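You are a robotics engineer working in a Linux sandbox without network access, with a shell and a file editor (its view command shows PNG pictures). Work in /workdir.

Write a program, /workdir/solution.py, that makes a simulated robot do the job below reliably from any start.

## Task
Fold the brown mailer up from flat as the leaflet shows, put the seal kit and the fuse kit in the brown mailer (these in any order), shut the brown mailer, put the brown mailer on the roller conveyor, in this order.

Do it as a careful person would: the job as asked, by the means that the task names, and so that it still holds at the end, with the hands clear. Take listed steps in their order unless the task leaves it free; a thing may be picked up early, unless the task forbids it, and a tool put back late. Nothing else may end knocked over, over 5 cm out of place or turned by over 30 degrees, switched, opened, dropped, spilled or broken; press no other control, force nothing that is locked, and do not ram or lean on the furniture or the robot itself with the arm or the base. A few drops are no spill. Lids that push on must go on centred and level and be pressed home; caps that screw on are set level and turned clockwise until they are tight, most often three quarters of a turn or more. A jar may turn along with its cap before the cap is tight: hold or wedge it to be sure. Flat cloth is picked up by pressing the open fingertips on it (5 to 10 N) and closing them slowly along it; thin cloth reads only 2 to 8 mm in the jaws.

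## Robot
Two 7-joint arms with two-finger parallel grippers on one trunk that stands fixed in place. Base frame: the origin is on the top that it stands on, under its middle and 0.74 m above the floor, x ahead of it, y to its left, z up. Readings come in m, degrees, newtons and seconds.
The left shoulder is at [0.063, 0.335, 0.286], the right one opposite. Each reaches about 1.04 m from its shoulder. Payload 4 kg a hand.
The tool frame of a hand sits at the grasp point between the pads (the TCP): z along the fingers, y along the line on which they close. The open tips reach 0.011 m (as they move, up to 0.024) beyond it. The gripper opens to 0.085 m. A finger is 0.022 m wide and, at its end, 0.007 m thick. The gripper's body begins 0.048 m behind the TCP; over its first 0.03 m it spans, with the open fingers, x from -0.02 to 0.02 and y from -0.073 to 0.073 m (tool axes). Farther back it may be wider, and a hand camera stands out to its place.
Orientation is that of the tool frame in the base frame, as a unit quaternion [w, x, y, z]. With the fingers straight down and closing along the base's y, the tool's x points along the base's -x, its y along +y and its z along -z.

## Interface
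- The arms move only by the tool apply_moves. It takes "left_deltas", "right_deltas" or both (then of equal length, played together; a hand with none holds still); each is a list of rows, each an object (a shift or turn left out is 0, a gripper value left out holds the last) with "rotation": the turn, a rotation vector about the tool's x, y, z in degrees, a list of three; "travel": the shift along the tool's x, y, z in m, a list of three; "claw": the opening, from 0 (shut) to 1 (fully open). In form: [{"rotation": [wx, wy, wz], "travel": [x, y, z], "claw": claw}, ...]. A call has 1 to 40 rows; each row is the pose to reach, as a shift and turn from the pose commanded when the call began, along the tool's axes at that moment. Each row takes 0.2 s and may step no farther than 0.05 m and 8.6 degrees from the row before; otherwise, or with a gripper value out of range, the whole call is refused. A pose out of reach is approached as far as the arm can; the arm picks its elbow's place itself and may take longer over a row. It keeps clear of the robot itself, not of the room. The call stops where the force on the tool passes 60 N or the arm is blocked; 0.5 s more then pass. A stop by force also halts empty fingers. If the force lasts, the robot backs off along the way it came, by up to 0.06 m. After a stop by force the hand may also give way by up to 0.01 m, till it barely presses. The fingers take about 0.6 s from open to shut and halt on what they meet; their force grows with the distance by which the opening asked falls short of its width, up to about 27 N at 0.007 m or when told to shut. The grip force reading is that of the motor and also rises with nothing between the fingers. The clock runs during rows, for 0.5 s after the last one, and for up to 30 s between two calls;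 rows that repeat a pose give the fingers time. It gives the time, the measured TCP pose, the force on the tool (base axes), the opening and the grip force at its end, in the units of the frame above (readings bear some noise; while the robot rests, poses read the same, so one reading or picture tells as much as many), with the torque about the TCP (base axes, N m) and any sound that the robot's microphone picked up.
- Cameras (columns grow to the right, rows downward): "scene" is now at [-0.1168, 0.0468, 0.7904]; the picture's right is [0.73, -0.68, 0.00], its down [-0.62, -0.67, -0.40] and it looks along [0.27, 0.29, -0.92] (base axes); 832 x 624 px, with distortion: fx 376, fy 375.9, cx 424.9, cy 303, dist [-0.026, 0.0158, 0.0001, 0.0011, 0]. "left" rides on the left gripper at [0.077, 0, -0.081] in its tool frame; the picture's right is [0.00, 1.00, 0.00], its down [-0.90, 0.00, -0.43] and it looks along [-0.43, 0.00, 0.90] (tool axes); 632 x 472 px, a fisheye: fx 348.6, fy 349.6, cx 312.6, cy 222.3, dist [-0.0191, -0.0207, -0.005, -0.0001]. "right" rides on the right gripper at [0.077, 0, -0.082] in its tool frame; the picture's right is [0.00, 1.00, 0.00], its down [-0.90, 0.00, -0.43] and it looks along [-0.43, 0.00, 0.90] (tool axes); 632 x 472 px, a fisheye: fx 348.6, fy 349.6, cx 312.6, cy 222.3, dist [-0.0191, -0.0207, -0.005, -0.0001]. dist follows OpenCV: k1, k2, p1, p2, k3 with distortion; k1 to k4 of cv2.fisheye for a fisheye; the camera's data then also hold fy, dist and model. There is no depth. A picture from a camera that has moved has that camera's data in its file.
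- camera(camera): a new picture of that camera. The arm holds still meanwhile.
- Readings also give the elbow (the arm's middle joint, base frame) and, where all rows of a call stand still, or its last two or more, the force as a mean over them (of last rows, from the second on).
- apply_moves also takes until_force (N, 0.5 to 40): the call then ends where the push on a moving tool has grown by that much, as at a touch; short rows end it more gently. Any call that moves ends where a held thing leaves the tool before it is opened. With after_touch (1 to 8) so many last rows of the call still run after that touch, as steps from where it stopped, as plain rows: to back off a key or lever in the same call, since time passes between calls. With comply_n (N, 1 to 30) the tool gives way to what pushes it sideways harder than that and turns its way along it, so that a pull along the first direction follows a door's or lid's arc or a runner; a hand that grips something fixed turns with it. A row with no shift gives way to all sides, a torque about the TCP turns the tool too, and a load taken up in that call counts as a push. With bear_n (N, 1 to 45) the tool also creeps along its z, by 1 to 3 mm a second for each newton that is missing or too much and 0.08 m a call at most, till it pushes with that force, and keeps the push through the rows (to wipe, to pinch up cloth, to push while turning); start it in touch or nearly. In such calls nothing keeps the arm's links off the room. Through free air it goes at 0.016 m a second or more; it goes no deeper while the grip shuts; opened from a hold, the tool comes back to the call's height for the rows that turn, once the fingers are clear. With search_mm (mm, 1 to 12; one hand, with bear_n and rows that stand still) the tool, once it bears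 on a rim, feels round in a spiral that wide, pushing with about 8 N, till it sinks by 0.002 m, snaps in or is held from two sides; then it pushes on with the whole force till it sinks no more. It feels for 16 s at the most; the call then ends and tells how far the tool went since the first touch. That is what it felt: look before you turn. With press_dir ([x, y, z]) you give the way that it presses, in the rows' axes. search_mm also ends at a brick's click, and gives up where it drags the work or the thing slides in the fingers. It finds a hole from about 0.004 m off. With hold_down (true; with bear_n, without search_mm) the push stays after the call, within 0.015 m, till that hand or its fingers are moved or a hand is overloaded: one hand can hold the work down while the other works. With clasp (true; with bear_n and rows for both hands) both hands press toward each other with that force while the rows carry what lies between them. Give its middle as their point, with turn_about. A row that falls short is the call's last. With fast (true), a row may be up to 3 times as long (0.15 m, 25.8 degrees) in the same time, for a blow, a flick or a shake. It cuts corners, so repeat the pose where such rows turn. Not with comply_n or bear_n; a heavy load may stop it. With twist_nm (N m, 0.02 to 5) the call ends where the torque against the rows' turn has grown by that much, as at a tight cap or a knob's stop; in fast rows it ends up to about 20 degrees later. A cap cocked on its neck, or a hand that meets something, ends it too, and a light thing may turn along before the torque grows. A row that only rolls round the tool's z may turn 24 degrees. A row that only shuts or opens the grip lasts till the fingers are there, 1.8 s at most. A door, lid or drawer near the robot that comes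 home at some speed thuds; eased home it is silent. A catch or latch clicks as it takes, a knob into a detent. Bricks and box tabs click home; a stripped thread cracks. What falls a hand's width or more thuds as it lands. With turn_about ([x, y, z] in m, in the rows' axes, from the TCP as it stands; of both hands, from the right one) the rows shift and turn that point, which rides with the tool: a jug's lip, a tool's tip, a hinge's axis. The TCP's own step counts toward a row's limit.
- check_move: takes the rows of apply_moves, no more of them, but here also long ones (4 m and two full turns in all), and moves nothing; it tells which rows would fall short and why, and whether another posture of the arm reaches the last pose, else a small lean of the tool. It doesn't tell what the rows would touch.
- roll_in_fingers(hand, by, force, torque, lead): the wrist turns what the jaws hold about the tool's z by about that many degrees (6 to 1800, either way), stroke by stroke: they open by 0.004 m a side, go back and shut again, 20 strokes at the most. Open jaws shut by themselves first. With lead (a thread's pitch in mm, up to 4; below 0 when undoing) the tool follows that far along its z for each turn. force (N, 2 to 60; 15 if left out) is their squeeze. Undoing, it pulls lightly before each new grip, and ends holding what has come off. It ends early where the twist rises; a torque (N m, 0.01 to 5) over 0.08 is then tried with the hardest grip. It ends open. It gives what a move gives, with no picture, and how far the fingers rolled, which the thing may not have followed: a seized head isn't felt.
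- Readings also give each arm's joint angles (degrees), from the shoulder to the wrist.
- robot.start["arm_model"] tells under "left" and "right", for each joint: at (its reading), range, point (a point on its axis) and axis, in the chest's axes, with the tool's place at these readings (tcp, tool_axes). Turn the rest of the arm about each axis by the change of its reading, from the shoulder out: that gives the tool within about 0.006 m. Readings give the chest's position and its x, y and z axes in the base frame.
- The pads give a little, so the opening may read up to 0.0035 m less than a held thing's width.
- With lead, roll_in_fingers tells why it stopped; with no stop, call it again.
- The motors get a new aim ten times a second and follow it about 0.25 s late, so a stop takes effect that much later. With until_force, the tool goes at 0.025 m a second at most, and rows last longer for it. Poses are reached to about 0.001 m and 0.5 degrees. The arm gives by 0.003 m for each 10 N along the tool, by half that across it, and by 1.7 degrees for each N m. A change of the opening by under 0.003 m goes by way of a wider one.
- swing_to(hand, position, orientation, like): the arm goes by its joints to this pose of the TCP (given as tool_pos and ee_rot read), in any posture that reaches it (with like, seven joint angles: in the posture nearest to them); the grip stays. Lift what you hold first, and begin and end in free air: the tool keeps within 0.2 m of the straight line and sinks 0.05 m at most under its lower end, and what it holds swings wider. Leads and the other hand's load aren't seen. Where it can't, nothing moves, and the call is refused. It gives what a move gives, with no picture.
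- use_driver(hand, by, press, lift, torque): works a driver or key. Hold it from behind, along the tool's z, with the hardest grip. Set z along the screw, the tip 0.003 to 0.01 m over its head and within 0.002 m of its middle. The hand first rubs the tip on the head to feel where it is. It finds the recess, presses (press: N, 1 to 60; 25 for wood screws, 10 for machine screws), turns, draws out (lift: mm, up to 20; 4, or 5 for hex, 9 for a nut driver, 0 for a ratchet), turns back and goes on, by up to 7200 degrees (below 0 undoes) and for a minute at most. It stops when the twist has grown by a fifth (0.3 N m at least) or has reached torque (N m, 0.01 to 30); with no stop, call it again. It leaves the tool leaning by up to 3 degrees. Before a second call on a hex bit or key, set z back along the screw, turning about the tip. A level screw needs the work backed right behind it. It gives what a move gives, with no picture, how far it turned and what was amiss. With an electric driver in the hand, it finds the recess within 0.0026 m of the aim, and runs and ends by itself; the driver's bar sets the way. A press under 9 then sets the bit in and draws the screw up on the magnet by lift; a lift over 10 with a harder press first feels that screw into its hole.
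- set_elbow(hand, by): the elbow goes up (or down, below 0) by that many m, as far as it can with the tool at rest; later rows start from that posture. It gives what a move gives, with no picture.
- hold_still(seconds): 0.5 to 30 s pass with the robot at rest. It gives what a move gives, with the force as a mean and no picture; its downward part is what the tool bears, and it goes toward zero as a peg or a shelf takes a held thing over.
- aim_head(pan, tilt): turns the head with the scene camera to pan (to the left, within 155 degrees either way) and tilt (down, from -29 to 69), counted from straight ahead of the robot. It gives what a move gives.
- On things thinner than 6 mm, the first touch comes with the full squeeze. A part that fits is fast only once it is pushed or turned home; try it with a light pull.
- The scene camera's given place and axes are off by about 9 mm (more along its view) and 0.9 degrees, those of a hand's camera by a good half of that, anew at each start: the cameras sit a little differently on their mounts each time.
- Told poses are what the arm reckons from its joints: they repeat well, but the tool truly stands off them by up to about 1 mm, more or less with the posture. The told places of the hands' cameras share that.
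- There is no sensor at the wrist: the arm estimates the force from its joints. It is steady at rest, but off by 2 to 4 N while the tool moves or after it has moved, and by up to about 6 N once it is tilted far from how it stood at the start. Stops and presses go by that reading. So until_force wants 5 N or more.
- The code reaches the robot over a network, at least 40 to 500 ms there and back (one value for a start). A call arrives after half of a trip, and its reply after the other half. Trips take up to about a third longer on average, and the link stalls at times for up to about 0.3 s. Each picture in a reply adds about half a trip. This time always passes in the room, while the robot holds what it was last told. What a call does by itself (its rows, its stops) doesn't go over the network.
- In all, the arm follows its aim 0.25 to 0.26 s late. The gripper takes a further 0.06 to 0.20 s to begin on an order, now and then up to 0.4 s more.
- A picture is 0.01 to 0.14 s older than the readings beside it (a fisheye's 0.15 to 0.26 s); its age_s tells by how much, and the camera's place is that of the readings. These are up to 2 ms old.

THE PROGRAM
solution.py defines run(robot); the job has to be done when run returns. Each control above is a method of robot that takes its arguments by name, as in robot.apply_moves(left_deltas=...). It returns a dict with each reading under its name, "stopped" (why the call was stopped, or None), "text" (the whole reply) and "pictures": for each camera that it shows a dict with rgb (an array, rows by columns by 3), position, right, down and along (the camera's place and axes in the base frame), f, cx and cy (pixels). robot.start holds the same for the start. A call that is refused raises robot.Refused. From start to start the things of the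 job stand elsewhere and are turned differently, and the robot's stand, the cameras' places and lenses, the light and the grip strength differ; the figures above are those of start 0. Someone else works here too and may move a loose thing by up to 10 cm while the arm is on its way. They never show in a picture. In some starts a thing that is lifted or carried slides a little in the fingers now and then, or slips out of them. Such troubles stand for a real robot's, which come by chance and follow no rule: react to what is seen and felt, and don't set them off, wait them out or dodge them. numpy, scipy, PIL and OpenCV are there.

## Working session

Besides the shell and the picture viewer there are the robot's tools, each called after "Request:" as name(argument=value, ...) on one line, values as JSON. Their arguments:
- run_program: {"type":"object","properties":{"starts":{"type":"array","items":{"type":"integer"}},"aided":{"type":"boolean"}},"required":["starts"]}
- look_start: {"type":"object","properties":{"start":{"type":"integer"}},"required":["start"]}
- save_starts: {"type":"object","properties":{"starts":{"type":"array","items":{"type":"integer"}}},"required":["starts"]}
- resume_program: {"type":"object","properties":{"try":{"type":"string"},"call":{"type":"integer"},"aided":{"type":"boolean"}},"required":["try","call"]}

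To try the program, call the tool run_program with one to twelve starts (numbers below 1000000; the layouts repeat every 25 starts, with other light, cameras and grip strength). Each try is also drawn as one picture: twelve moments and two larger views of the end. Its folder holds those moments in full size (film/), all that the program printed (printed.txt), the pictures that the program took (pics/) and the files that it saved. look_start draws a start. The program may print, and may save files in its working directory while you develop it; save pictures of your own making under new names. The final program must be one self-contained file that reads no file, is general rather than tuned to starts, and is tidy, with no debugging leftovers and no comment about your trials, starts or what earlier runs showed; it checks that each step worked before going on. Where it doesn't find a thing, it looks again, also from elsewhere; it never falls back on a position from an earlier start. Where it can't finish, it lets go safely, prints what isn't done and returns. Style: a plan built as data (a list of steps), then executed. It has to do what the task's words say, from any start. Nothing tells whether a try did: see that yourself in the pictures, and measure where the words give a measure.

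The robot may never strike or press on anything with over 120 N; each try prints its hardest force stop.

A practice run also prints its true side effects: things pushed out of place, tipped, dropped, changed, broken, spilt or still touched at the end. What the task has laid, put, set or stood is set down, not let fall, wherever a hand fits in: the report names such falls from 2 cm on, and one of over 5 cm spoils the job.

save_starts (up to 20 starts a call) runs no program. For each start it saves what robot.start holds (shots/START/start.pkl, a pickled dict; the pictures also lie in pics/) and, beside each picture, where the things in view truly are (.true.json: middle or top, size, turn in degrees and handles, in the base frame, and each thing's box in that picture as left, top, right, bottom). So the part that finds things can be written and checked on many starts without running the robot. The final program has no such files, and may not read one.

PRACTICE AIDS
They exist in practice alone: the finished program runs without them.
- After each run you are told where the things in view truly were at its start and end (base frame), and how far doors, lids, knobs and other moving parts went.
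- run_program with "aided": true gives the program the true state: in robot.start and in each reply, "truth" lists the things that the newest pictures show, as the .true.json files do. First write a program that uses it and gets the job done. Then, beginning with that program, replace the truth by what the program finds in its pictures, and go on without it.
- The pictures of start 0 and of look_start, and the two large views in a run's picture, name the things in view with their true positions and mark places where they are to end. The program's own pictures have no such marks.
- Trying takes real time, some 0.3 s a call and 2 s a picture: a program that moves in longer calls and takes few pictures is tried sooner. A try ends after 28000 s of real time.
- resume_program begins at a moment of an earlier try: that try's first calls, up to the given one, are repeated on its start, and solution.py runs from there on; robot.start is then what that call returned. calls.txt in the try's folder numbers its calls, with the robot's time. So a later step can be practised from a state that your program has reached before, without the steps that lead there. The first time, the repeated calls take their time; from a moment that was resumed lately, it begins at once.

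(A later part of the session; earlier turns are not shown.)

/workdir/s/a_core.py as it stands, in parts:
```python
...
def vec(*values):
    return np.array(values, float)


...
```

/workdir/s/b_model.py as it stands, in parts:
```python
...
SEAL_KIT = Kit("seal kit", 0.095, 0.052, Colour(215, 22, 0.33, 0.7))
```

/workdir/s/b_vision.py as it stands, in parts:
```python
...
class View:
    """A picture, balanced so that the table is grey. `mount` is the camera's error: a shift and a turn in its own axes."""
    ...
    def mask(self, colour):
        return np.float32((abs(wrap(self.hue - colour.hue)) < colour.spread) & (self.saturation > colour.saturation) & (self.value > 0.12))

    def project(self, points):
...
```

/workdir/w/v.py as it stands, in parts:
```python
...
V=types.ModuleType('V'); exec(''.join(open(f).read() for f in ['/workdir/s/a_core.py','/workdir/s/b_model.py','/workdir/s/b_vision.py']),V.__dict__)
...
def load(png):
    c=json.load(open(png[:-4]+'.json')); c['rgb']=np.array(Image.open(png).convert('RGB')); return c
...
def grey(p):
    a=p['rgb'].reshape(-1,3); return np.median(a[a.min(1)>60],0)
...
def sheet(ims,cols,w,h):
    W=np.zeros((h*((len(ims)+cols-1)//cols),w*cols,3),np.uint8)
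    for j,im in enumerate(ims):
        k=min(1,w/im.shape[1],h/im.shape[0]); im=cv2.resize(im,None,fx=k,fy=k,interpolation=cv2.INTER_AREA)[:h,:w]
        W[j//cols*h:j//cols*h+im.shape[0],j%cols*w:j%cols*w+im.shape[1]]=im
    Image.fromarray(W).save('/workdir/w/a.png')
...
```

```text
truly, at the start (base frame, m): brown mailer middle [0.049, -0.164, 0.002], turned -79.0 degrees; seal kit middle [-0.004, 0.151, 0.009], turned 118.0 degrees; brown mailer inside top [0.053, -0.163, 0.003], turned -79.0 degrees; fuse kit middle [0.161, 0.064, 0.009], turned 106.0 degrees; fourteenth dispatch roller middle [0.366, -0.575, 0.038], turned to 0.0 degrees (shut 0.0, open 360.0); leaflet middle [0.475, -0.188, 0.133], turned -95.0 degrees; thirteenth dispatch roller middle [0.335, -0.575, 0.038], turned to 0.0 degrees (shut 0.0, open 360.0); twelfth dispatch roller middle [0.304, -0.575, 0.038], turned to 0.0 degrees (shut 0.0, open 360.0); eleventh dispatch roller middle [0.273, -0.575, 0.038], turned to 0.0 degrees (shut 0.0, open 360.0); tenth dispatch roller middle [0.242, -0.575, 0.038], turned to 0.0 degrees (shut 0.0, open 360.0); ninth dispatch roller middle [0.211, -0.575, 0.038], turned to 0.0 degrees (shut 0.0, open 360.0); brown mailer tuck flap middle [0.287, -0.116, 0.002], turned to -0.0 degrees (shut 90.0, open 0.0); eighth dispatch roller middle [0.18, -0.575, 0.038], turned to 0.0 degrees (shut 0.0, open 360.0); seventh dispatch roller middle [0.149, -0.575, 0.038], turned to 0.0 degrees (shut 0.0, open 360.0); brown mailer lid middle [0.211, -0.131, 0.002], turned to -0.0 degrees (shut 90.0, open 0.0); brown mailer left lid wing middle [0.192, -0.034, 0.002], turned to 0.0 degrees (shut 90.0, open 0.0)
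truly, at the end (base frame, m): brown mailer left wall top middle [0.18, -0.49, 0.11], turned to 92.8 degrees (shut 90.0, open 0.0); brown mailer back wall middle [0.233, -0.575, 0.081], turned to 91.3 degrees (shut 90.0, open 0.0); brown mailer lid middle [0.18, -0.575, 0.109], turned to 90.1 degrees (shut 90.0, open 0.0); brown mailer left lid wing middle [0.18, -0.5, 0.088], turned to 94.6 degrees (shut 90.0, open 0.0); fourteenth dispatch roller middle [0.366, -0.575, 0.038], turned to 0.0 degrees (shut 0.0, open 360.0); brown mailer left outer wall middle [0.18, -0.487, 0.081], turned to 89.5 degrees (shut 90.0, open 0.0); thirteenth dispatch roller middle [0.335, -0.575, 0.038], turned to 0.0 degrees (shut 0.0, open 360.0); twelfth dispatch roller middle [0.304, -0.575, 0.038], turned to 0.0 degrees (shut 0.0, open 360.0); eleventh dispatch roller middle [0.273, -0.575, 0.038], turned to 0.0 degrees (shut 0.0, open 360.0); tenth dispatch roller middle [0.242, -0.575, 0.038], turned to 0.0 degrees (shut 0.0, open 360.0); brown mailer right wall top middle [0.179, -0.66, 0.11], turned to 92.4 degrees (shut 90.0, open 0.0); ninth dispatch roller middle [0.211, -0.575, 0.038], turned to -1.5 degrees (shut 0.0, open 360.0); brown mailer right inner wall middle [0.179, -0.657, 0.081], turned to 86.9 degrees (shut 90.0, open 0.0); brown mailer front wall middle [0.125, -0.575, 0.081], turned to 88.6 degrees (shut 90.0, open 0.0); eighth dispatch roller middle [0.18, -0.575, 0.038], turned to -0.9 degrees (shut 0.0, open 360.0); brown mailer right outer wall middle [0.179, -0.664, 0.081], turned to 89.5 degrees (shut 90.0, open 0.0)
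truly, parts that move: fourteenth dispatch roller turns from 0 (shut) to 360 (open) degrees: 0 at the start, 0 to 0 on the way, 0 at the end; thirteenth dispatch roller turns from 0 (shut) to 360 (open) degrees: 0 at the start, 0 to 0 on the way, 0 at the end; twelfth dispatch roller turns from 0 (shut) to 360 (open) degrees: 0 at the start, 0 to 0 on the way, 0 at the end; eleventh dispatch roller turns from 0 (shut) to 360 (open) degrees: 0 at the start, 0 to 0 on the way, 0 at the end; tenth dispatch roller turns from 0 (shut) to 360 (open) degrees: 0 at the start, 0 to 0 on the way, 0 at the end; ninth dispatch roller turns from 0 (shut) to 360 (open) degrees: 0 at the start, -2.1 to 0 on the way, -1.5 at the end; brown mailer tuck flap turns from 90 (shut) to 0 (open) degrees: -0 at the start, -0 to 130.3 on the way, 89 at the end; eighth dispatch roller turns from 0 (shut) to 360 (open) degrees: 0 at the start, -1.6 to 0 on the way, -0.9 at the end
Could not put the fuse kit aside: the fuse kit did not get there: stopped in row 9 (left hand): the held thing left the tool; the commanded pose is now the measured one.
The mailer is folded, packed, shut and on the conveyor.

start 200: the program ran to its end; ended at 1605 s after 714 calls; force stops 0; side effects: none; picture: runs/050_start200/film.png
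truly, at the start (base frame, m): brown mailer middle [0.171, 0.153, 0.002], turned 78.0 degrees; seal kit middle [0.188, -0.173, 0.009], turned 84.0 degrees; brown mailer inside top [0.167, 0.154, 0.003], turned 78.0 degrees; fuse kit middle [0.03, -0.098, 0.009], turned 157.0 degrees; roller conveyor top [0.035, 0.575, 0.05], turned 90.0 degrees; brown mailer front wall middle [0.252, 0.135, 0.002], turned to 0.0 degrees (shut 90.0, open 0.0); brown mailer left front ear middle [0.228, 0.03, 0.002], turned to -0.0 degrees (shut 90.0, open 0.0); first dispatch roller middle [0.237, 0.575, 0.038], turned to 0.0 degrees (shut 0.0, open 360.0); brown mailer right front ear middle [0.274, 0.242, 0.002], turned to -0.0 degrees (shut 90.0, open 0.0); brown mailer left outer wall middle [0.145, 0.038, 0.002], turned to -0.0 degrees (shut 90.0, open 0.0); second dispatch roller middle [0.206, 0.575, 0.038], turned to 0.0 degrees (shut 0.0, open 360.0); brown mailer left wall top middle [0.138, 0.006, 0.002], turned to 0.0 degrees (shut 90.0, open 0.0); brown mailer left inner wall middle [0.131, -0.026, 0.002], turned to 0.0 degrees (shut 90.0, open 0.0); third dispatch roller middle [0.175, 0.575, 0.038], turned to 0.0 degrees (shut 0.0, open 360.0); brown mailer right outer wall middle [0.196, 0.269, 0.002], turned to -0.0 degrees (shut 90.0, open 0.0); fourth dispatch roller middle [0.144, 0.575, 0.038], turned to 0.0 degrees (shut 0.0, open 360.0)
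truly, at the end (base frame, m): roller conveyor top [0.035, 0.575, 0.05], turned 90.0 degrees; brown mailer right wall top middle [0.175, 0.491, 0.11], turned to 93.3 degrees (shut 90.0, open 0.0); brown mailer back wall middle [0.227, 0.577, 0.081], turned to 91.3 degrees (shut 90.0, open 0.0); brown mailer lid middle [0.174, 0.576, 0.109], turned to 90.4 degrees (shut 90.0, open 0.0); brown mailer right lid wing middle [0.175, 0.501, 0.088], turned to 95.9 degrees (shut 90.0, open 0.0); brown mailer right outer wall middle [0.175, 0.488, 0.081], turned to 89.6 degrees (shut 90.0, open 0.0); first dispatch roller middle [0.237, 0.575, 0.038], turned to 0.0 degrees (shut 0.0, open 360.0); brown mailer left wall top middle [0.173, 0.661, 0.11], turned to 92.6 degrees (shut 90.0, open 0.0); second dispatch roller middle [0.206, 0.575, 0.038], turned to -7.8 degrees (shut 0.0, open 360.0); brown mailer left inner wall middle [0.173, 0.657, 0.081], turned to 86.7 degrees (shut 90.0, open 0.0); third dispatch roller middle [0.175, 0.575, 0.038], turned to -2.7 degrees (shut 0.0, open 360.0); brown mailer front wall middle [0.119, 0.576, 0.081], turned to 87.9 degrees (shut 90.0, open 0.0); brown mailer left outer wall middle [0.173, 0.665, 0.081], turned to 89.5 degrees (shut 90.0, open 0.0); fourth dispatch roller middle [0.144, 0.575, 0.038], turned to 0.7 degrees (shut 0.0, open 360.0); fifth dispatch roller middle [0.113, 0.575, 0.038], turned to 0.0 degrees (shut 0.0, open 360.0); sixth dispatch roller middle [0.082, 0.575, 0.038], turned to 0.0 degrees (shut 0.0, open 360.0)
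truly, parts that move: brown mailer front wall turns from 90 (shut) to 0 (open) degrees: 0 at the start, 0 to 152.8 on the way, 87.9 at the end; brown mailer left front ear turns from 90 (shut) to 0 (open) degrees: -0 at the start, -51.5 to 153.7 on the way, 89.5 at the end; first dispatch roller turns from 0 (shut) to 360 (open) degrees: 0 at the start, 0 to 0 on the way, 0 at the end; brown mailer right front ear turns from 90 (shut) to 0 (open) degrees: -0 at the start, -51.5 to 151.1 on the way, 89.5 at the end; brown mailer left outer wall turns from 90 (shut) to 0 (open) degrees: -0 at the start, -0 to 90.4 on the way, 89.5 at the end; second dispatch roller turns from 0 (shut) to 360 (open) degrees: 0 at the start, -8.3 to 0 on the way, -7.8 at the end; brown mailer left wall top turns from 90 (shut) to 0 (open) degrees: 0 at the start, 0 to 96.8 on the way, 92.6 at the end; brown mailer left inner wall turns from 90 (shut) to 0 (open) degrees: 0 at the start, 0 to 109.7 on the way, 86.7 at the end
Could not put the seal kit aside: the seal kit did not get there: stopped in row 13 (left hand): the held thing left the tool; the commanded pose is now the measured one.
Could not put the fuse kit in the mailer: the fuse kit did not get there: stopped in row 8 (left hand): the held thing left the tool; the commanded pose is now the measured one.
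The mailer is folded, packed, shut and on the conveyor.

start 207: the program ran to its end; ended at 1492 s after 663 calls; force stops 0; side effects: none; picture: runs/050_start207/film.png
truly, at the start (base frame, m): brown mailer middle [0.228, 0.272, 0.002], turned 55.0 degrees; seal kit middle [0.286, -0.132, 0.009], turned -98.0 degrees; brown mailer inside top [0.224, 0.274, 0.003], turned 55.0 degrees; fuse kit middle [0.061, -0.151, 0.009], turned -14.0 degrees; roller conveyor top [0.085, 0.625, 0.05], turned 90.0 degrees; brown mailer right inner wall middle [0.333, 0.421, 0.002], turned to 0.0 degrees (shut 90.0, open 0.0); first dispatch roller middle [0.287, 0.625, 0.038], turned to 0.0 degrees (shut 0.0, open 360.0); brown mailer right wall top middle [0.315, 0.395, 0.002], turned to 0.0 degrees (shut 90.0, open 0.0); brown mailer left front ear middle [0.232, 0.135, 0.002], turned to -0.0 degrees (shut 90.0, open 0.0); second dispatch roller middle [0.256, 0.625, 0.038], turned to 0.0 degrees (shut 0.0, open 360.0); brown mailer right outer wall middle [0.296, 0.368, 0.002], turned to -0.0 degrees (shut 90.0, open 0.0); third dispatch roller middle [0.225, 0.625, 0.038], turned to 0.0 degrees (shut 0.0, open 360.0); brown mailer right front ear middle [0.357, 0.313, 0.002], turned to -0.0 degrees (shut 90.0, open 0.0); brown mailer front wall middle [0.295, 0.223, 0.002], turned to 0.0 degrees (shut 90.0, open 0.0); brown mailer right back ear middle [0.223, 0.408, 0.002], turned to 0.0 degrees (shut 90.0, open 0.0); fourth dispatch roller middle [0.194, 0.625, 0.038], turned to 0.0 degrees (shut 0.0, open 360.0)
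truly, at the end (base frame, m): roller conveyor top [0.085, 0.625, 0.05], turned 90.0 degrees; brown mailer right wall top middle [0.181, 0.539, 0.11], turned to 93.1 degrees (shut 90.0, open 0.0); brown mailer right lid wing middle [0.181, 0.549, 0.087], turned to 94.5 degrees (shut 90.0, open 0.0); brown mailer right outer wall middle [0.181, 0.536, 0.081], turned to 89.5 degrees (shut 90.0, open 0.0); brown mailer back wall middle [0.234, 0.625, 0.081], turned to 91.3 degrees (shut 90.0, open 0.0); brown mailer lid middle [0.181, 0.625, 0.109], turned to 90.6 degrees (shut 90.0, open 0.0); first dispatch roller middle [0.287, 0.625, 0.038], turned to 0.0 degrees (shut 0.0, open 360.0); second dispatch roller middle [0.256, 0.625, 0.038], turned to 0.0 degrees (shut 0.0, open 360.0); third dispatch roller middle [0.225, 0.625, 0.038], turned to -8.5 degrees (shut 0.0, open 360.0); brown mailer left wall top middle [0.18, 0.71, 0.11], turned to 91.1 degrees (shut 90.0, open 0.0); fourth dispatch roller middle [0.194, 0.625, 0.038], turned to -7.4 degrees (shut 0.0, open 360.0); brown mailer front wall middle [0.125, 0.625, 0.081], turned to 87.2 degrees (shut 90.0, open 0.0); brown mailer left inner wall middle [0.18, 0.706, 0.081], turned to 88.2 degrees (shut 90.0, open 0.0); fifth dispatch roller middle [0.163, 0.625, 0.038], turned to -3.6 degrees (shut 0.0, open 360.0); brown mailer left outer wall middle [0.18, 0.713, 0.081], turned to 89.5 degrees (shut 90.0, open 0.0); sixth dispatch roller middle [0.132, 0.625, 0.038], turned to -1.6 degrees (shut 0.0, open 360.0)
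truly, parts that move: brown mailer right inner wall turns from 90 (shut) to 0 (open) degrees: 0 at the start, 0 to 108.5 on the way, 86.1 at the end; first dispatch roller turns from 0 (shut) to 360 (open) degrees: 0 at the start, 0 to 0 on the way, 0 at the end; brown mailer right wall top turns from 90 (shut) to 0 (open) degrees: 0 at the start, 0 to 97.8 on the way, 93.1 at the end; brown mailer left front ear turns from 90 (shut) to 0 (open) degrees: -0 at the start, -50.3 to 152.9 on the way, 89.5 at the end; second dispatch roller turns from 0 (shut) to 360 (open) degrees: 0 at the start, 0 to 0 on the way, 0 at the end; brown mailer right outer wall turns from 90 (shut) to 0 (open) degrees: -0 at the start, -0 to 90.4 on the way, 89.5 at the end; third dispatch roller turns from 0 (shut) to 360 (open) degrees: 0 at the start, -8.5 to 0 on the way, -8.5 at the end; brown mailer right front ear turns from 90 (shut) to 0 (open) degrees: -0 at the start, -50.3 to 151.4 on the way, 89.4 at the end
The mailer is folded, packed, shut and on the conveyor.

start 221: the program ran to its end; ended at 1615 s after 652 calls; force stops 0; side effects: none; picture: runs/050_start221/film.png
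truly, at the start (base frame, m): brown mailer middle [0.232, 0.156, 0.002], turned 60.0 degrees; seal kit middle [0.171, -0.124, 0.009], turned 174.0 degrees; brown mailer inside top [0.229, 0.158, 0.003], turned 60.0 degrees; fuse kit middle [0.259, -0.268, 0.009], turned -109.0 degrees; roller conveyor top [0.135, 0.575, 0.05], turned 90.0 degrees; first dispatch roller middle [0.337, 0.575, 0.038], turned to 0.0 degrees (shut 0.0, open 360.0); second dispatch roller middle [0.306, 0.575, 0.038], turned to 0.0 degrees (shut 0.0, open 360.0); third dispatch roller middle [0.275, 0.575, 0.038], turned to 0.0 degrees (shut 0.0, open 360.0); fourth dispatch roller middle [0.244, 0.575, 0.038], turned to 0.0 degrees (shut 0.0, open 360.0); fifth dispatch roller middle [0.213, 0.575, 0.038], turned to 0.0 degrees (shut 0.0, open 360.0); brown mailer left front ear middle [0.248, 0.02, 0.002], turned to -0.0 degrees (shut 90.0, open 0.0); brown mailer front wall middle [0.304, 0.113, 0.002], turned to 0.0 degrees (shut 90.0, open 0.0); sixth dispatch roller middle [0.182, 0.575, 0.038], turned to 0.0 degrees (shut 0.0, open 360.0); seventh dispatch roller middle [0.151, 0.575, 0.038], turned to 0.0 degrees (shut 0.0, open 360.0); brown mailer left outer wall middle [0.173, 0.054, 0.002], turned to -0.0 degrees (shut 90.0, open 0.0); brown mailer right front ear middle [0.358, 0.208, 0.002], turned to -0.0 degrees (shut 90.0, open 0.0)
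truly, at the end (base frame, m): brown mailer right wall top middle [0.179, 0.49, 0.11], turned to 93.2 degrees (shut 90.0, open 0.0); brown mailer back wall middle [0.232, 0.575, 0.081], turned to 91.3 degrees (shut 90.0, open 0.0); brown mailer lid middle [0.179, 0.575, 0.11], turned to 89.4 degrees (shut 90.0, open 0.0); brown mailer right lid wing middle [0.179, 0.5, 0.088], turned to 96.1 degrees (shut 90.0, open 0.0); first dispatch roller middle [0.337, 0.575, 0.038], turned to 0.0 degrees (shut 0.0, open 360.0); brown mailer right outer wall middle [0.179, 0.486, 0.081], turned to 89.5 degrees (shut 90.0, open 0.0); second dispatch roller middle [0.306, 0.575, 0.038], turned to 0.0 degrees (shut 0.0, open 360.0); third dispatch roller middle [0.275, 0.575, 0.038], turned to 0.0 degrees (shut 0.0, open 360.0); fourth dispatch roller middle [0.244, 0.575, 0.038], turned to 0.0 degrees (shut 0.0, open 360.0); brown mailer left wall top middle [0.179, 0.66, 0.11], turned to 93.1 degrees (shut 90.0, open 0.0); fifth dispatch roller middle [0.213, 0.575, 0.038], turned to -5.5 degrees (shut 0.0, open 360.0); brown mailer left inner wall middle [0.179, 0.656, 0.081], turned to 86.2 degrees (shut 90.0, open 0.0); sixth dispatch roller middle [0.182, 0.575, 0.038], turned to -5.9 degrees (shut 0.0, open 360.0); brown mailer front wall middle [0.124, 0.575, 0.081], turned to 88.0 degrees (shut 90.0, open 0.0); brown mailer left outer wall middle [0.179, 0.663, 0.081], turned to 89.6 degrees (shut 90.0, open 0.0); seventh dispatch roller middle [0.151, 0.575, 0.038], turned to -7.9 degrees (shut 0.0, open 360.0)
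truly, parts that move: first dispatch roller turns from 0 (shut) to 360 (open) degrees: 0 at the start, 0 to 0 on the way, 0 at the end; second dispatch roller turns from 0 (shut) to 360 (open) degrees: 0 at the start, 0 to 0 on the way, 0 at the end; third dispatch roller turns from 0 (shut) to 360 (open) degrees: 0 at the start, 0 to 0 on the way, 0 at the end; fourth dispatch roller turns from 0 (shut) to 360 (open) degrees: 0 at the start, 0 to 0 on the way, 0 at the end; fifth dispatch roller turns from 0 (shut) to 360 (open) degrees: 0 at the start, -5.5 to 0 on the way, -5.5 at the end; brown mailer left front ear turns from 90 (shut) to 0 (open) degrees: -0 at the start, -45.4 to 152.4 on the way, 89.5 at the end; brown mailer front wall turns from 90 (shut) to 0 (open) degrees: 0 at the start, 0 to 151.1 on the way, 88 at the end; sixth dispatch roller turns from 0 (shut) to 360 (open) degrees: 0 at the start, -6.3 to 0 on the way, -5.9 at the end
The mailer is folded, packed, shut and on the conveyor.
```

```bash
cd /workdir/w; ls ../runs/050_start200/film; cat > chk.py <<'EOF'
from v import *
import sys
runs=sorted(glob.glob(f'/workdir/runs/{sys.argv[1]}_*')); ims=[]
for r in runs:
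    fs=sorted(glob.glob(r+'/pics/*_scene.png'),key=lambda f:int(f.split('/')[-1].split('_')[0]))
    g=grey(load(fs[0])); B=int(r.split('start')[1])%25 in (2,3,19)
    c=V.vec(0.285,0.195,0.03) if B else V.vec(0.2,0,0.03)
    pick=None
    for f in fs[-16:]:
        v=V.View('scene',load(f),g,Z); x,y=v.project(c).astype(int)
        if v.mask(V.SEAL_KIT.colour)[y-25:y+25,x-25:x+25].mean()>0.15: pick=(f,x,y); break
    f,x,y=pick; im=cv2.resize(load(f)['rgb'][y-90:y+70,x-80:x+80],None,fx=2,fy=2,interpolation=cv2.INTER_CUBIC)
    cv2.putText(im,r[-3:],(5,22),0,.8,(255,255,0),2); ims.append(im)
sheet(ims,4,320,320)
EOF
python3 chk.py 050
```

```text
00_0s.png
01_202s.png
02_501s.png
03_750s.png
04_929s.png
05_1085s.png
06_1237s.png
07_1309s.png
08_1349s.png
09_1449s.png
10_1541s.png
11_1605s.png
```

View /workdir/w/a.png

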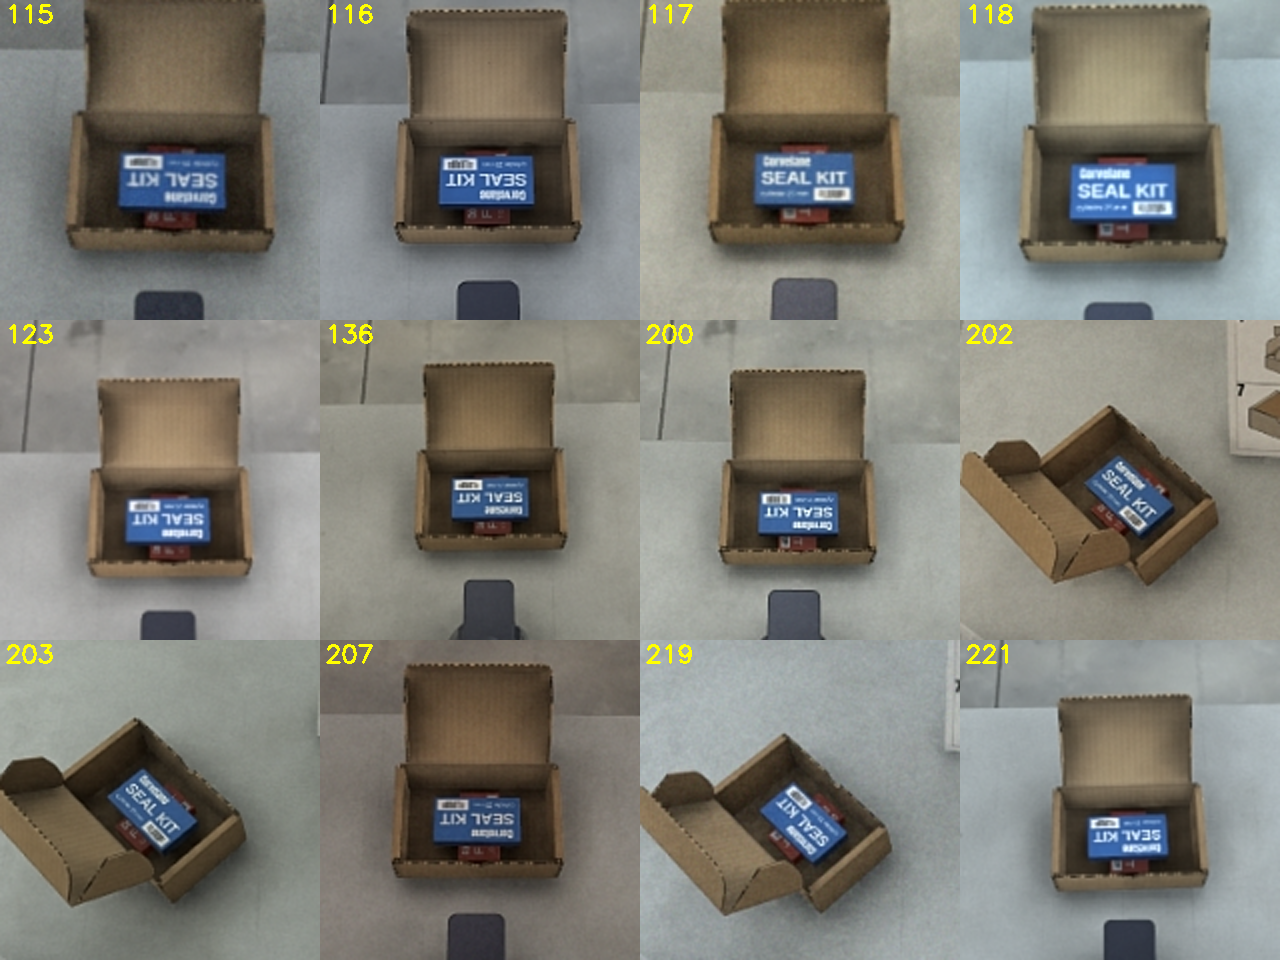

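View /workdir/runs/050_start200/film.png

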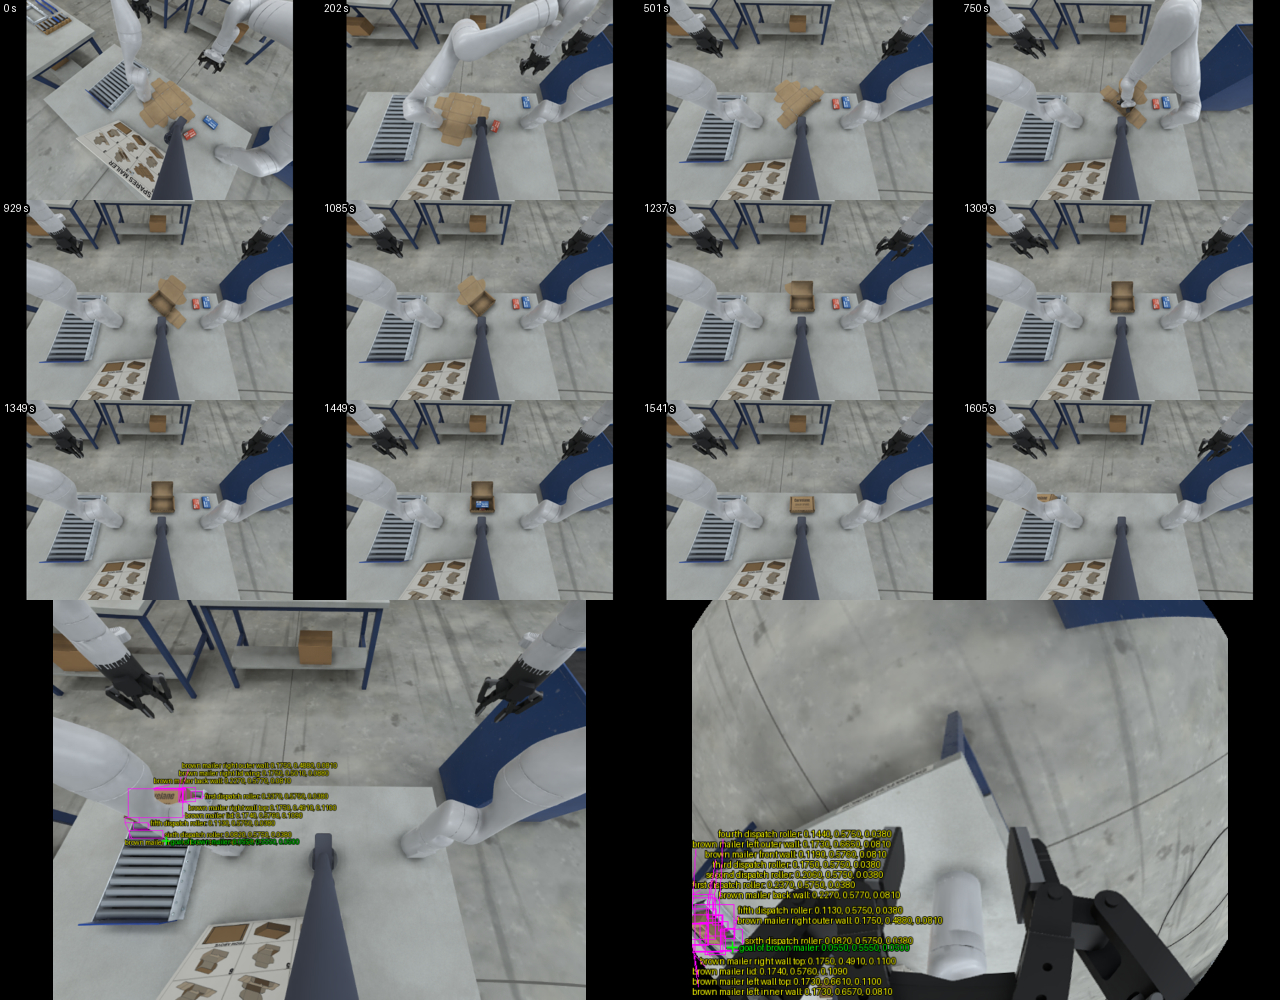

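```bash
cd /workdir; grep -l -i goal -r shots start0 runs/050_start200 2>/dev/null | grep -v solution | head; python3 - <<'EOF'
import json,glob
J=json.load(open(glob.glob('/workdir/shots/0/pics/*scene*.true.json')[0]))
print(type(J), J.keys() if isinstance(J,dict) else '')
T=J['things'] if isinstance(J,dict) else J
for t in T:
    if 'conveyor' in t['name'] or t['name'] in('brown mailer','brown mailer inside') or 'goal' in t['name']: print(t)
if isinstance(J,dict): print({k:v for k,v in J.items() if k!='things'})
EOF
ls start0 start0/pics
```

```text
shots/5/start.pkl
shots/11/start.pkl
shots/7/start.pkl
shots/0/start.pkl
shots/10/start.pkl
<class 'dict'> dict_keys(['time_s', 'things'])
{'name': 'brown mailer', 'centre': [0.171, 0.153, 0.002], 'size': [0.176, 0.108, 0.003], 'yaw': 78.0, 'tilt': 0, 'foot_top_z': [0.0, 0.003], 'box': [437, 295, 521, 381]}
{'name': 'brown mailer inside', 'top': [0.167, 0.154, 0.003], 'size': [0.132, 0.081], 'yaw': 78.0}
{'name': 'roller conveyor', 'top': [0.035, 0.575, 0.05], 'size': [0.216, 0.43], 'yaw': 90.0}
{'time_s': 0.0}
start0:
pics

start0/pics:
000_left.json
000_left.png
000_right.json
000_right.png
000_scene.json
000_scene.png
```

View /workdir/runs/050_start202/film.png

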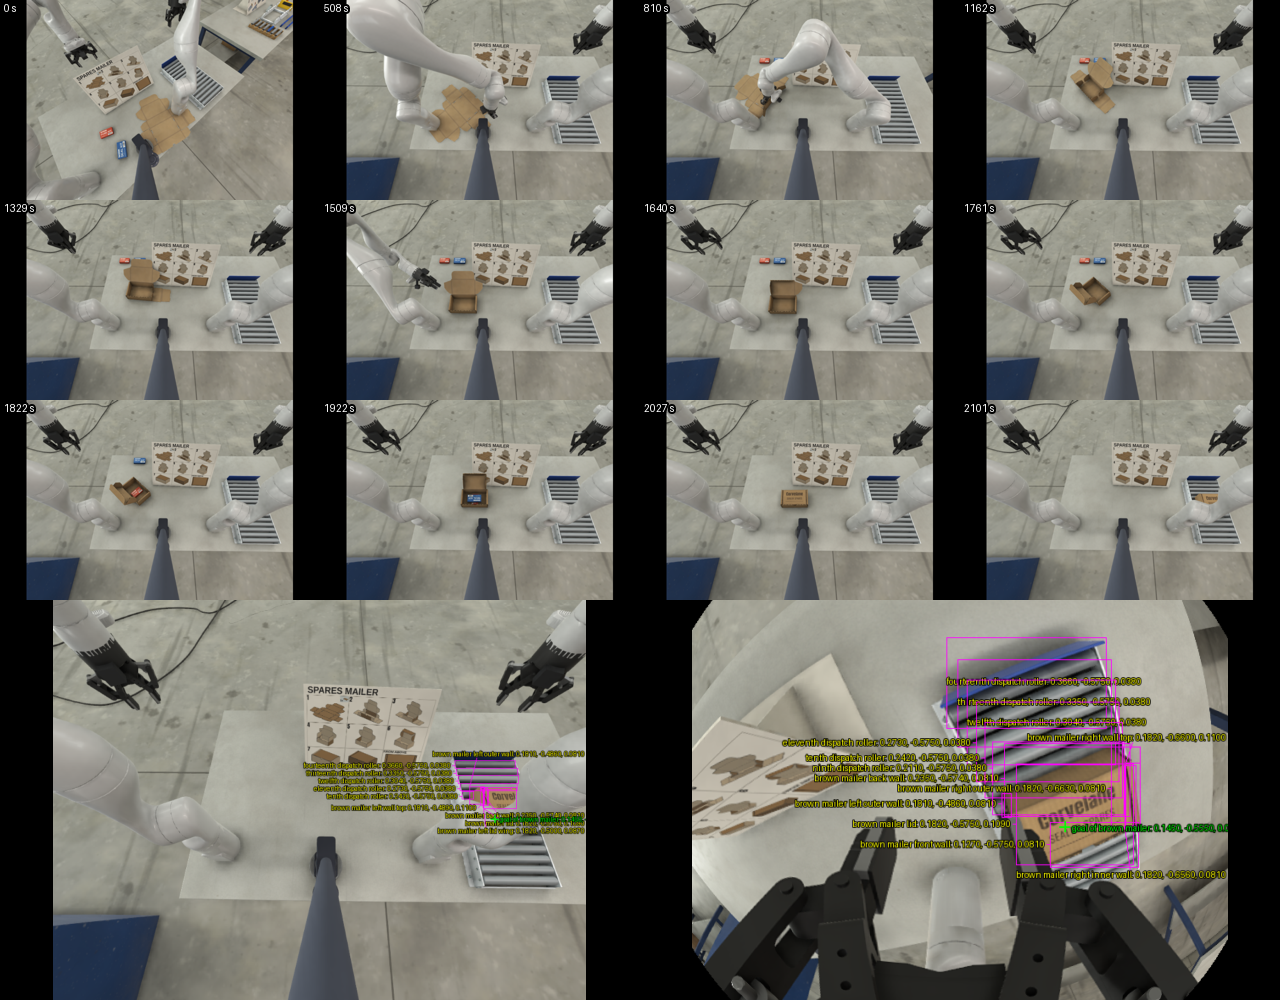

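```bash
cd /workdir; cmp solution.py old/solution_final3.py && echo same
```

```text
same
```

Request:
run_program(starts=[5301,5304,5305,5306,5308,5309,5310,5312,5313,5314,5320,5322])

```text
start 5301: the program ran to its end; ended at 1755 s after 662 calls; force stops 0; side effects: none; picture: runs/051_start5301/film.png
truly, at the start (base frame, m): brown mailer middle [0.203, 0.208, 0.002], turned 115.0 degrees; seal kit middle [0.238, -0.241, 0.009], turned -17.0 degrees; brown mailer inside top [0.2, 0.207, 0.003], turned 115.0 degrees; fuse kit middle [0.257, -0.136, 0.009], turned -140.0 degrees; roller conveyor top [0.085, 0.575, 0.05], turned 90.0 degrees; first dispatch roller middle [0.287, 0.575, 0.038], turned to 0.0 degrees (shut 0.0, open 360.0); second dispatch roller middle [0.256, 0.575, 0.038], turned to 0.0 degrees (shut 0.0, open 360.0); brown mailer left front ear middle [0.323, 0.143, 0.002], turned to -0.0 degrees (shut 90.0, open 0.0); third dispatch roller middle [0.225, 0.575, 0.038], turned to 0.0 degrees (shut 0.0, open 360.0); brown mailer left inner wall middle [0.279, 0.042, 0.002], turned to 0.0 degrees (shut 90.0, open 0.0); brown mailer left wall top middle [0.266, 0.071, 0.002], turned to 0.0 degrees (shut 90.0, open 0.0); fourth dispatch roller middle [0.194, 0.575, 0.038], turned to 0.0 degrees (shut 0.0, open 360.0); brown mailer left outer wall middle [0.252, 0.101, 0.002], turned to -0.0 degrees (shut 90.0, open 0.0); fifth dispatch roller middle [0.163, 0.575, 0.038], turned to 0.0 degrees (shut 0.0, open 360.0); brown mailer front wall middle [0.279, 0.243, 0.002], turned to 0.0 degrees (shut 90.0, open 0.0); sixth dispatch roller middle [0.132, 0.575, 0.038], turned to 0.0 degrees (shut 0.0, open 360.0)
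truly, at the end (base frame, m): roller conveyor top [0.085, 0.575, 0.05], turned 90.0 degrees; brown mailer right wall top middle [0.181, 0.49, 0.11], turned to 93.3 degrees (shut 90.0, open 0.0); brown mailer back wall middle [0.235, 0.576, 0.081], turned to 91.3 degrees (shut 90.0, open 0.0); brown mailer lid middle [0.181, 0.575, 0.109], turned to 90.4 degrees (shut 90.0, open 0.0); brown mailer right lid wing middle [0.182, 0.501, 0.088], turned to 96.3 degrees (shut 90.0, open 0.0); brown mailer right outer wall middle [0.181, 0.487, 0.081], turned to 89.6 degrees (shut 90.0, open 0.0); brown mailer right inner wall middle [0.181, 0.494, 0.081], turned to 86.0 degrees (shut 90.0, open 0.0); first dispatch roller middle [0.287, 0.575, 0.038], turned to 0.0 degrees (shut 0.0, open 360.0); second dispatch roller middle [0.256, 0.575, 0.038], turned to 0.0 degrees (shut 0.0, open 360.0); third dispatch roller middle [0.225, 0.575, 0.038], turned to -1.3 degrees (shut 0.0, open 360.0); brown mailer left wall top middle [0.181, 0.661, 0.11], turned to 93.1 degrees (shut 90.0, open 0.0); fourth dispatch roller middle [0.194, 0.575, 0.038], turned to -1.2 degrees (shut 0.0, open 360.0); brown mailer left inner wall middle [0.181, 0.657, 0.081], turned to 86.2 degrees (shut 90.0, open 0.0); brown mailer front wall middle [0.126, 0.575, 0.081], turned to 87.8 degrees (shut 90.0, open 0.0); brown mailer left outer wall middle [0.181, 0.664, 0.081], turned to 89.6 degrees (shut 90.0, open 0.0); fifth dispatch roller middle [0.163, 0.575, 0.038], turned to -0.5 degrees (shut 0.0, open 360.0)
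truly, parts that move: first dispatch roller turns from 0 (shut) to 360 (open) degrees: 0 at the start, 0 to 0 on the way, 0 at the end; second dispatch roller turns from 0 (shut) to 360 (open) degrees: 0 at the start, 0 to 0 on the way, 0 at the end; brown mailer left front ear turns from 90 (shut) to 0 (open) degrees: -0 at the start, -56.7 to 154.7 on the way, 89.5 at the end; third dispatch roller turns from 0 (shut) to 360 (open) degrees: 0 at the start, -1.3 to 0 on the way, -1.3 at the end; brown mailer left inner wall turns from 90 (shut) to 0 (open) degrees: 0 at the start, 0 to 110.6 on the way, 86.2 at the end; brown mailer left wall top turns from 90 (shut) to 0 (open) degrees: 0 at the start, 0 to 97.5 on the way, 93.1 at the end; fourth dispatch roller turns from 0 (shut) to 360 (open) degrees: 0 at the start, -1.2 to 0 on the way, -1.2 at the end; brown mailer left outer wall turns from 90 (shut) to 0 (open) degrees: -0 at the start, -0 to 90.4 on the way, 89.6 at the end
The mailer is folded, packed, shut and on the conveyor.

start 5304: the program ran to its end; ended at 1546 s after 679 calls; force stops 0; side effects: none; picture: runs/051_start5304/film.png
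truly, at the start (base frame, m): brown mailer middle [0.209, 0.224, 0.002], turned 89.0 degrees; seal kit middle [0.023, -0.112, 0.009], turned 112.0 degrees; brown mailer inside top [0.205, 0.224, 0.003], turned 89.0 degrees; fuse kit middle [0.202, -0.207, 0.009], turned 18.0 degrees; roller conveyor top [0.035, 0.575, 0.05], turned 90.0 degrees; brown mailer left front ear middle [0.289, 0.114, 0.002], turned to -0.0 degrees (shut 90.0, open 0.0); first dispatch roller middle [0.237, 0.575, 0.038], turned to 0.0 degrees (shut 0.0, open 360.0); second dispatch roller middle [0.206, 0.575, 0.038], turned to 0.0 degrees (shut 0.0, open 360.0); brown mailer left inner wall middle [0.206, 0.04, 0.002], turned to 0.0 degrees (shut 90.0, open 0.0); brown mailer left wall top middle [0.207, 0.073, 0.002], turned to 0.0 degrees (shut 90.0, open 0.0); brown mailer left outer wall middle [0.207, 0.106, 0.002], turned to -0.0 degrees (shut 90.0, open 0.0); third dispatch roller middle [0.175, 0.575, 0.038], turned to 0.0 degrees (shut 0.0, open 360.0); brown mailer front wall middle [0.292, 0.222, 0.002], turned to -0.0 degrees (shut 90.0, open 0.0); brown mailer right front ear middle [0.292, 0.331, 0.002], turned to -0.0 degrees (shut 90.0, open 0.0); fourth dispatch roller middle [0.144, 0.575, 0.038], turned to 0.0 degrees (shut 0.0, open 360.0); brown mailer right inner wall middle [0.211, 0.407, 0.002], turned to 0.0 degrees (shut 90.0, open 0.0)
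truly, at the end (base frame, m): roller conveyor top [0.035, 0.575, 0.05], turned 90.0 degrees; brown mailer right wall top middle [0.169, 0.49, 0.11], turned to 93.3 degrees (shut 90.0, open 0.0); brown mailer back wall middle [0.222, 0.575, 0.081], turned to 91.3 degrees (shut 90.0, open 0.0); brown mailer lid middle [0.169, 0.575, 0.11], turned to 89.6 degrees (shut 90.0, open 0.0); brown mailer right lid wing middle [0.169, 0.499, 0.088], turned to 94.5 degrees (shut 90.0, open 0.0); brown mailer right outer wall middle [0.169, 0.486, 0.081], turned to 89.5 degrees (shut 90.0, open 0.0); first dispatch roller middle [0.237, 0.575, 0.038], turned to 0.0 degrees (shut 0.0, open 360.0); brown mailer left wall top middle [0.169, 0.66, 0.11], turned to 93.2 degrees (shut 90.0, open 0.0); second dispatch roller middle [0.206, 0.575, 0.038], turned to -0.8 degrees (shut 0.0, open 360.0); third dispatch roller middle [0.175, 0.575, 0.038], turned to 0.2 degrees (shut 0.0, open 360.0); brown mailer left inner wall middle [0.169, 0.656, 0.081], turned to 86.1 degrees (shut 90.0, open 0.0); brown mailer front wall middle [0.114, 0.575, 0.081], turned to 88.0 degrees (shut 90.0, open 0.0); brown mailer left outer wall middle [0.169, 0.663, 0.081], turned to 89.6 degrees (shut 90.0, open 0.0); fourth dispatch roller middle [0.144, 0.575, 0.038], turned to -0.1 degrees (shut 0.0, open 360.0); fifth dispatch roller middle [0.113, 0.575, 0.038], turned to 0.0 degrees (shut 0.0, open 360.0); sixth dispatch roller middle [0.082, 0.575, 0.038], turned to 0.0 degrees (shut 0.0, open 360.0)
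truly, parts that move: brown mailer left front ear turns from 90 (shut) to 0 (open) degrees: -0 at the start, -51.7 to 149.5 on the way, 89.5 at the end; first dispatch roller turns from 0 (shut) to 360 (open) degrees: 0 at the start, 0 to 0 on the way, 0 at the end; second dispatch roller turns from 0 (shut) to 360 (open) degrees: 0 at the start, -0.8 to 0 on the way, -0.8 at the end; brown mailer left inner wall turns from 90 (shut) to 0 (open) degrees: 0 at the start, 0 to 108.2 on the way, 86.1 at the end; brown mailer left wall top turns from 90 (shut) to 0 (open) degrees: 0 at the start, 0 to 96.6 on the way, 93.2 at the end; brown mailer left outer wall turns from 90 (shut) to 0 (open) degrees: -0 at the start, -0 to 90.4 on the way, 89.6 at the end; third dispatch roller turns from 0 (shut) to 360 (open) degrees: 0 at the start, 0 to 0.7 on the way, 0.2 at the end; brown mailer front wall turns from 90 (shut) to 0 (open) degrees: -0 at the start, -0 to 152.8 on the way, 88 at the end
The mailer is folded, packed, shut and on the conveyor.

start 5305: the program ran to its end; ended at 1449 s after 661 calls; force stops 0; side effects: none; picture: runs/051_start5305/film.png
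truly, at the start (base frame, m): brown mailer middle [0.204, 0.269, 0.002], turned 113.0 degrees; seal kit middle [0.245, -0.077, 0.009], turned -50.0 degrees; brown mailer inside top [0.201, 0.267, 0.003], turned 113.0 degrees; fuse kit middle [0.086, -0.198, 0.009], turned -12.0 degrees; roller conveyor top [0.085, 0.625, 0.05], turned 90.0 degrees; first dispatch roller middle [0.287, 0.625, 0.038], turned to 0.0 degrees (shut 0.0, open 360.0); second dispatch roller middle [0.256, 0.625, 0.038], turned to 0.0 degrees (shut 0.0, open 360.0); third dispatch roller middle [0.225, 0.625, 0.038], turned to 0.0 degrees (shut 0.0, open 360.0); brown mailer left inner wall middle [0.275, 0.099, 0.002], turned to 0.0 degrees (shut 90.0, open 0.0); brown mailer left wall top middle [0.262, 0.129, 0.002], turned to 0.0 degrees (shut 90.0, open 0.0); fourth dispatch roller middle [0.194, 0.625, 0.038], turned to 0.0 degrees (shut 0.0, open 360.0); brown mailer left front ear middle [0.322, 0.2, 0.002], turned to -0.0 degrees (shut 90.0, open 0.0); brown mailer left outer wall middle [0.25, 0.16, 0.002], turned to -0.0 degrees (shut 90.0, open 0.0); fifth dispatch roller middle [0.163, 0.625, 0.038], turned to 0.0 degrees (shut 0.0, open 360.0); brown mailer right front ear middle [0.238, 0.4, 0.002], turned to -0.0 degrees (shut 90.0, open 0.0); brown mailer left back ear middle [0.17, 0.137, 0.002], turned to 0.0 degrees (shut 90.0, open 0.0)
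truly, at the end (base frame, m): roller conveyor top [0.085, 0.625, 0.05], turned 90.0 degrees; brown mailer right wall top middle [0.182, 0.54, 0.11], turned to 93.2 degrees (shut 90.0, open 0.0); brown mailer right lid wing middle [0.182, 0.55, 0.089], turned to 94.7 degrees (shut 90.0, open 0.0); brown mailer right outer wall middle [0.182, 0.536, 0.081], turned to 89.6 degrees (shut 90.0, open 0.0); brown mailer back wall middle [0.235, 0.625, 0.081], turned to 91.3 degrees (shut 90.0, open 0.0); brown mailer lid middle [0.182, 0.625, 0.11], turned to 89.1 degrees (shut 90.0, open 0.0); first dispatch roller middle [0.287, 0.625, 0.038], turned to 0.0 degrees (shut 0.0, open 360.0); second dispatch roller middle [0.256, 0.625, 0.038], turned to 0.0 degrees (shut 0.0, open 360.0); third dispatch roller middle [0.225, 0.625, 0.038], turned to 0.2 degrees (shut 0.0, open 360.0); brown mailer left wall top middle [0.181, 0.71, 0.11], turned to 93.3 degrees (shut 90.0, open 0.0); fourth dispatch roller middle [0.194, 0.625, 0.038], turned to 0.5 degrees (shut 0.0, open 360.0); brown mailer front wall middle [0.126, 0.625, 0.081], turned to 86.8 degrees (shut 90.0, open 0.0); brown mailer left inner wall middle [0.181, 0.706, 0.081], turned to 86.0 degrees (shut 90.0, open 0.0); fifth dispatch roller middle [0.163, 0.625, 0.038], turned to 0.8 degrees (shut 0.0, open 360.0); brown mailer left outer wall middle [0.181, 0.713, 0.081], turned to 89.6 degrees (shut 90.0, open 0.0); sixth dispatch roller middle [0.132, 0.625, 0.038], turned to 1.2 degrees (shut 0.0, open 360.0)
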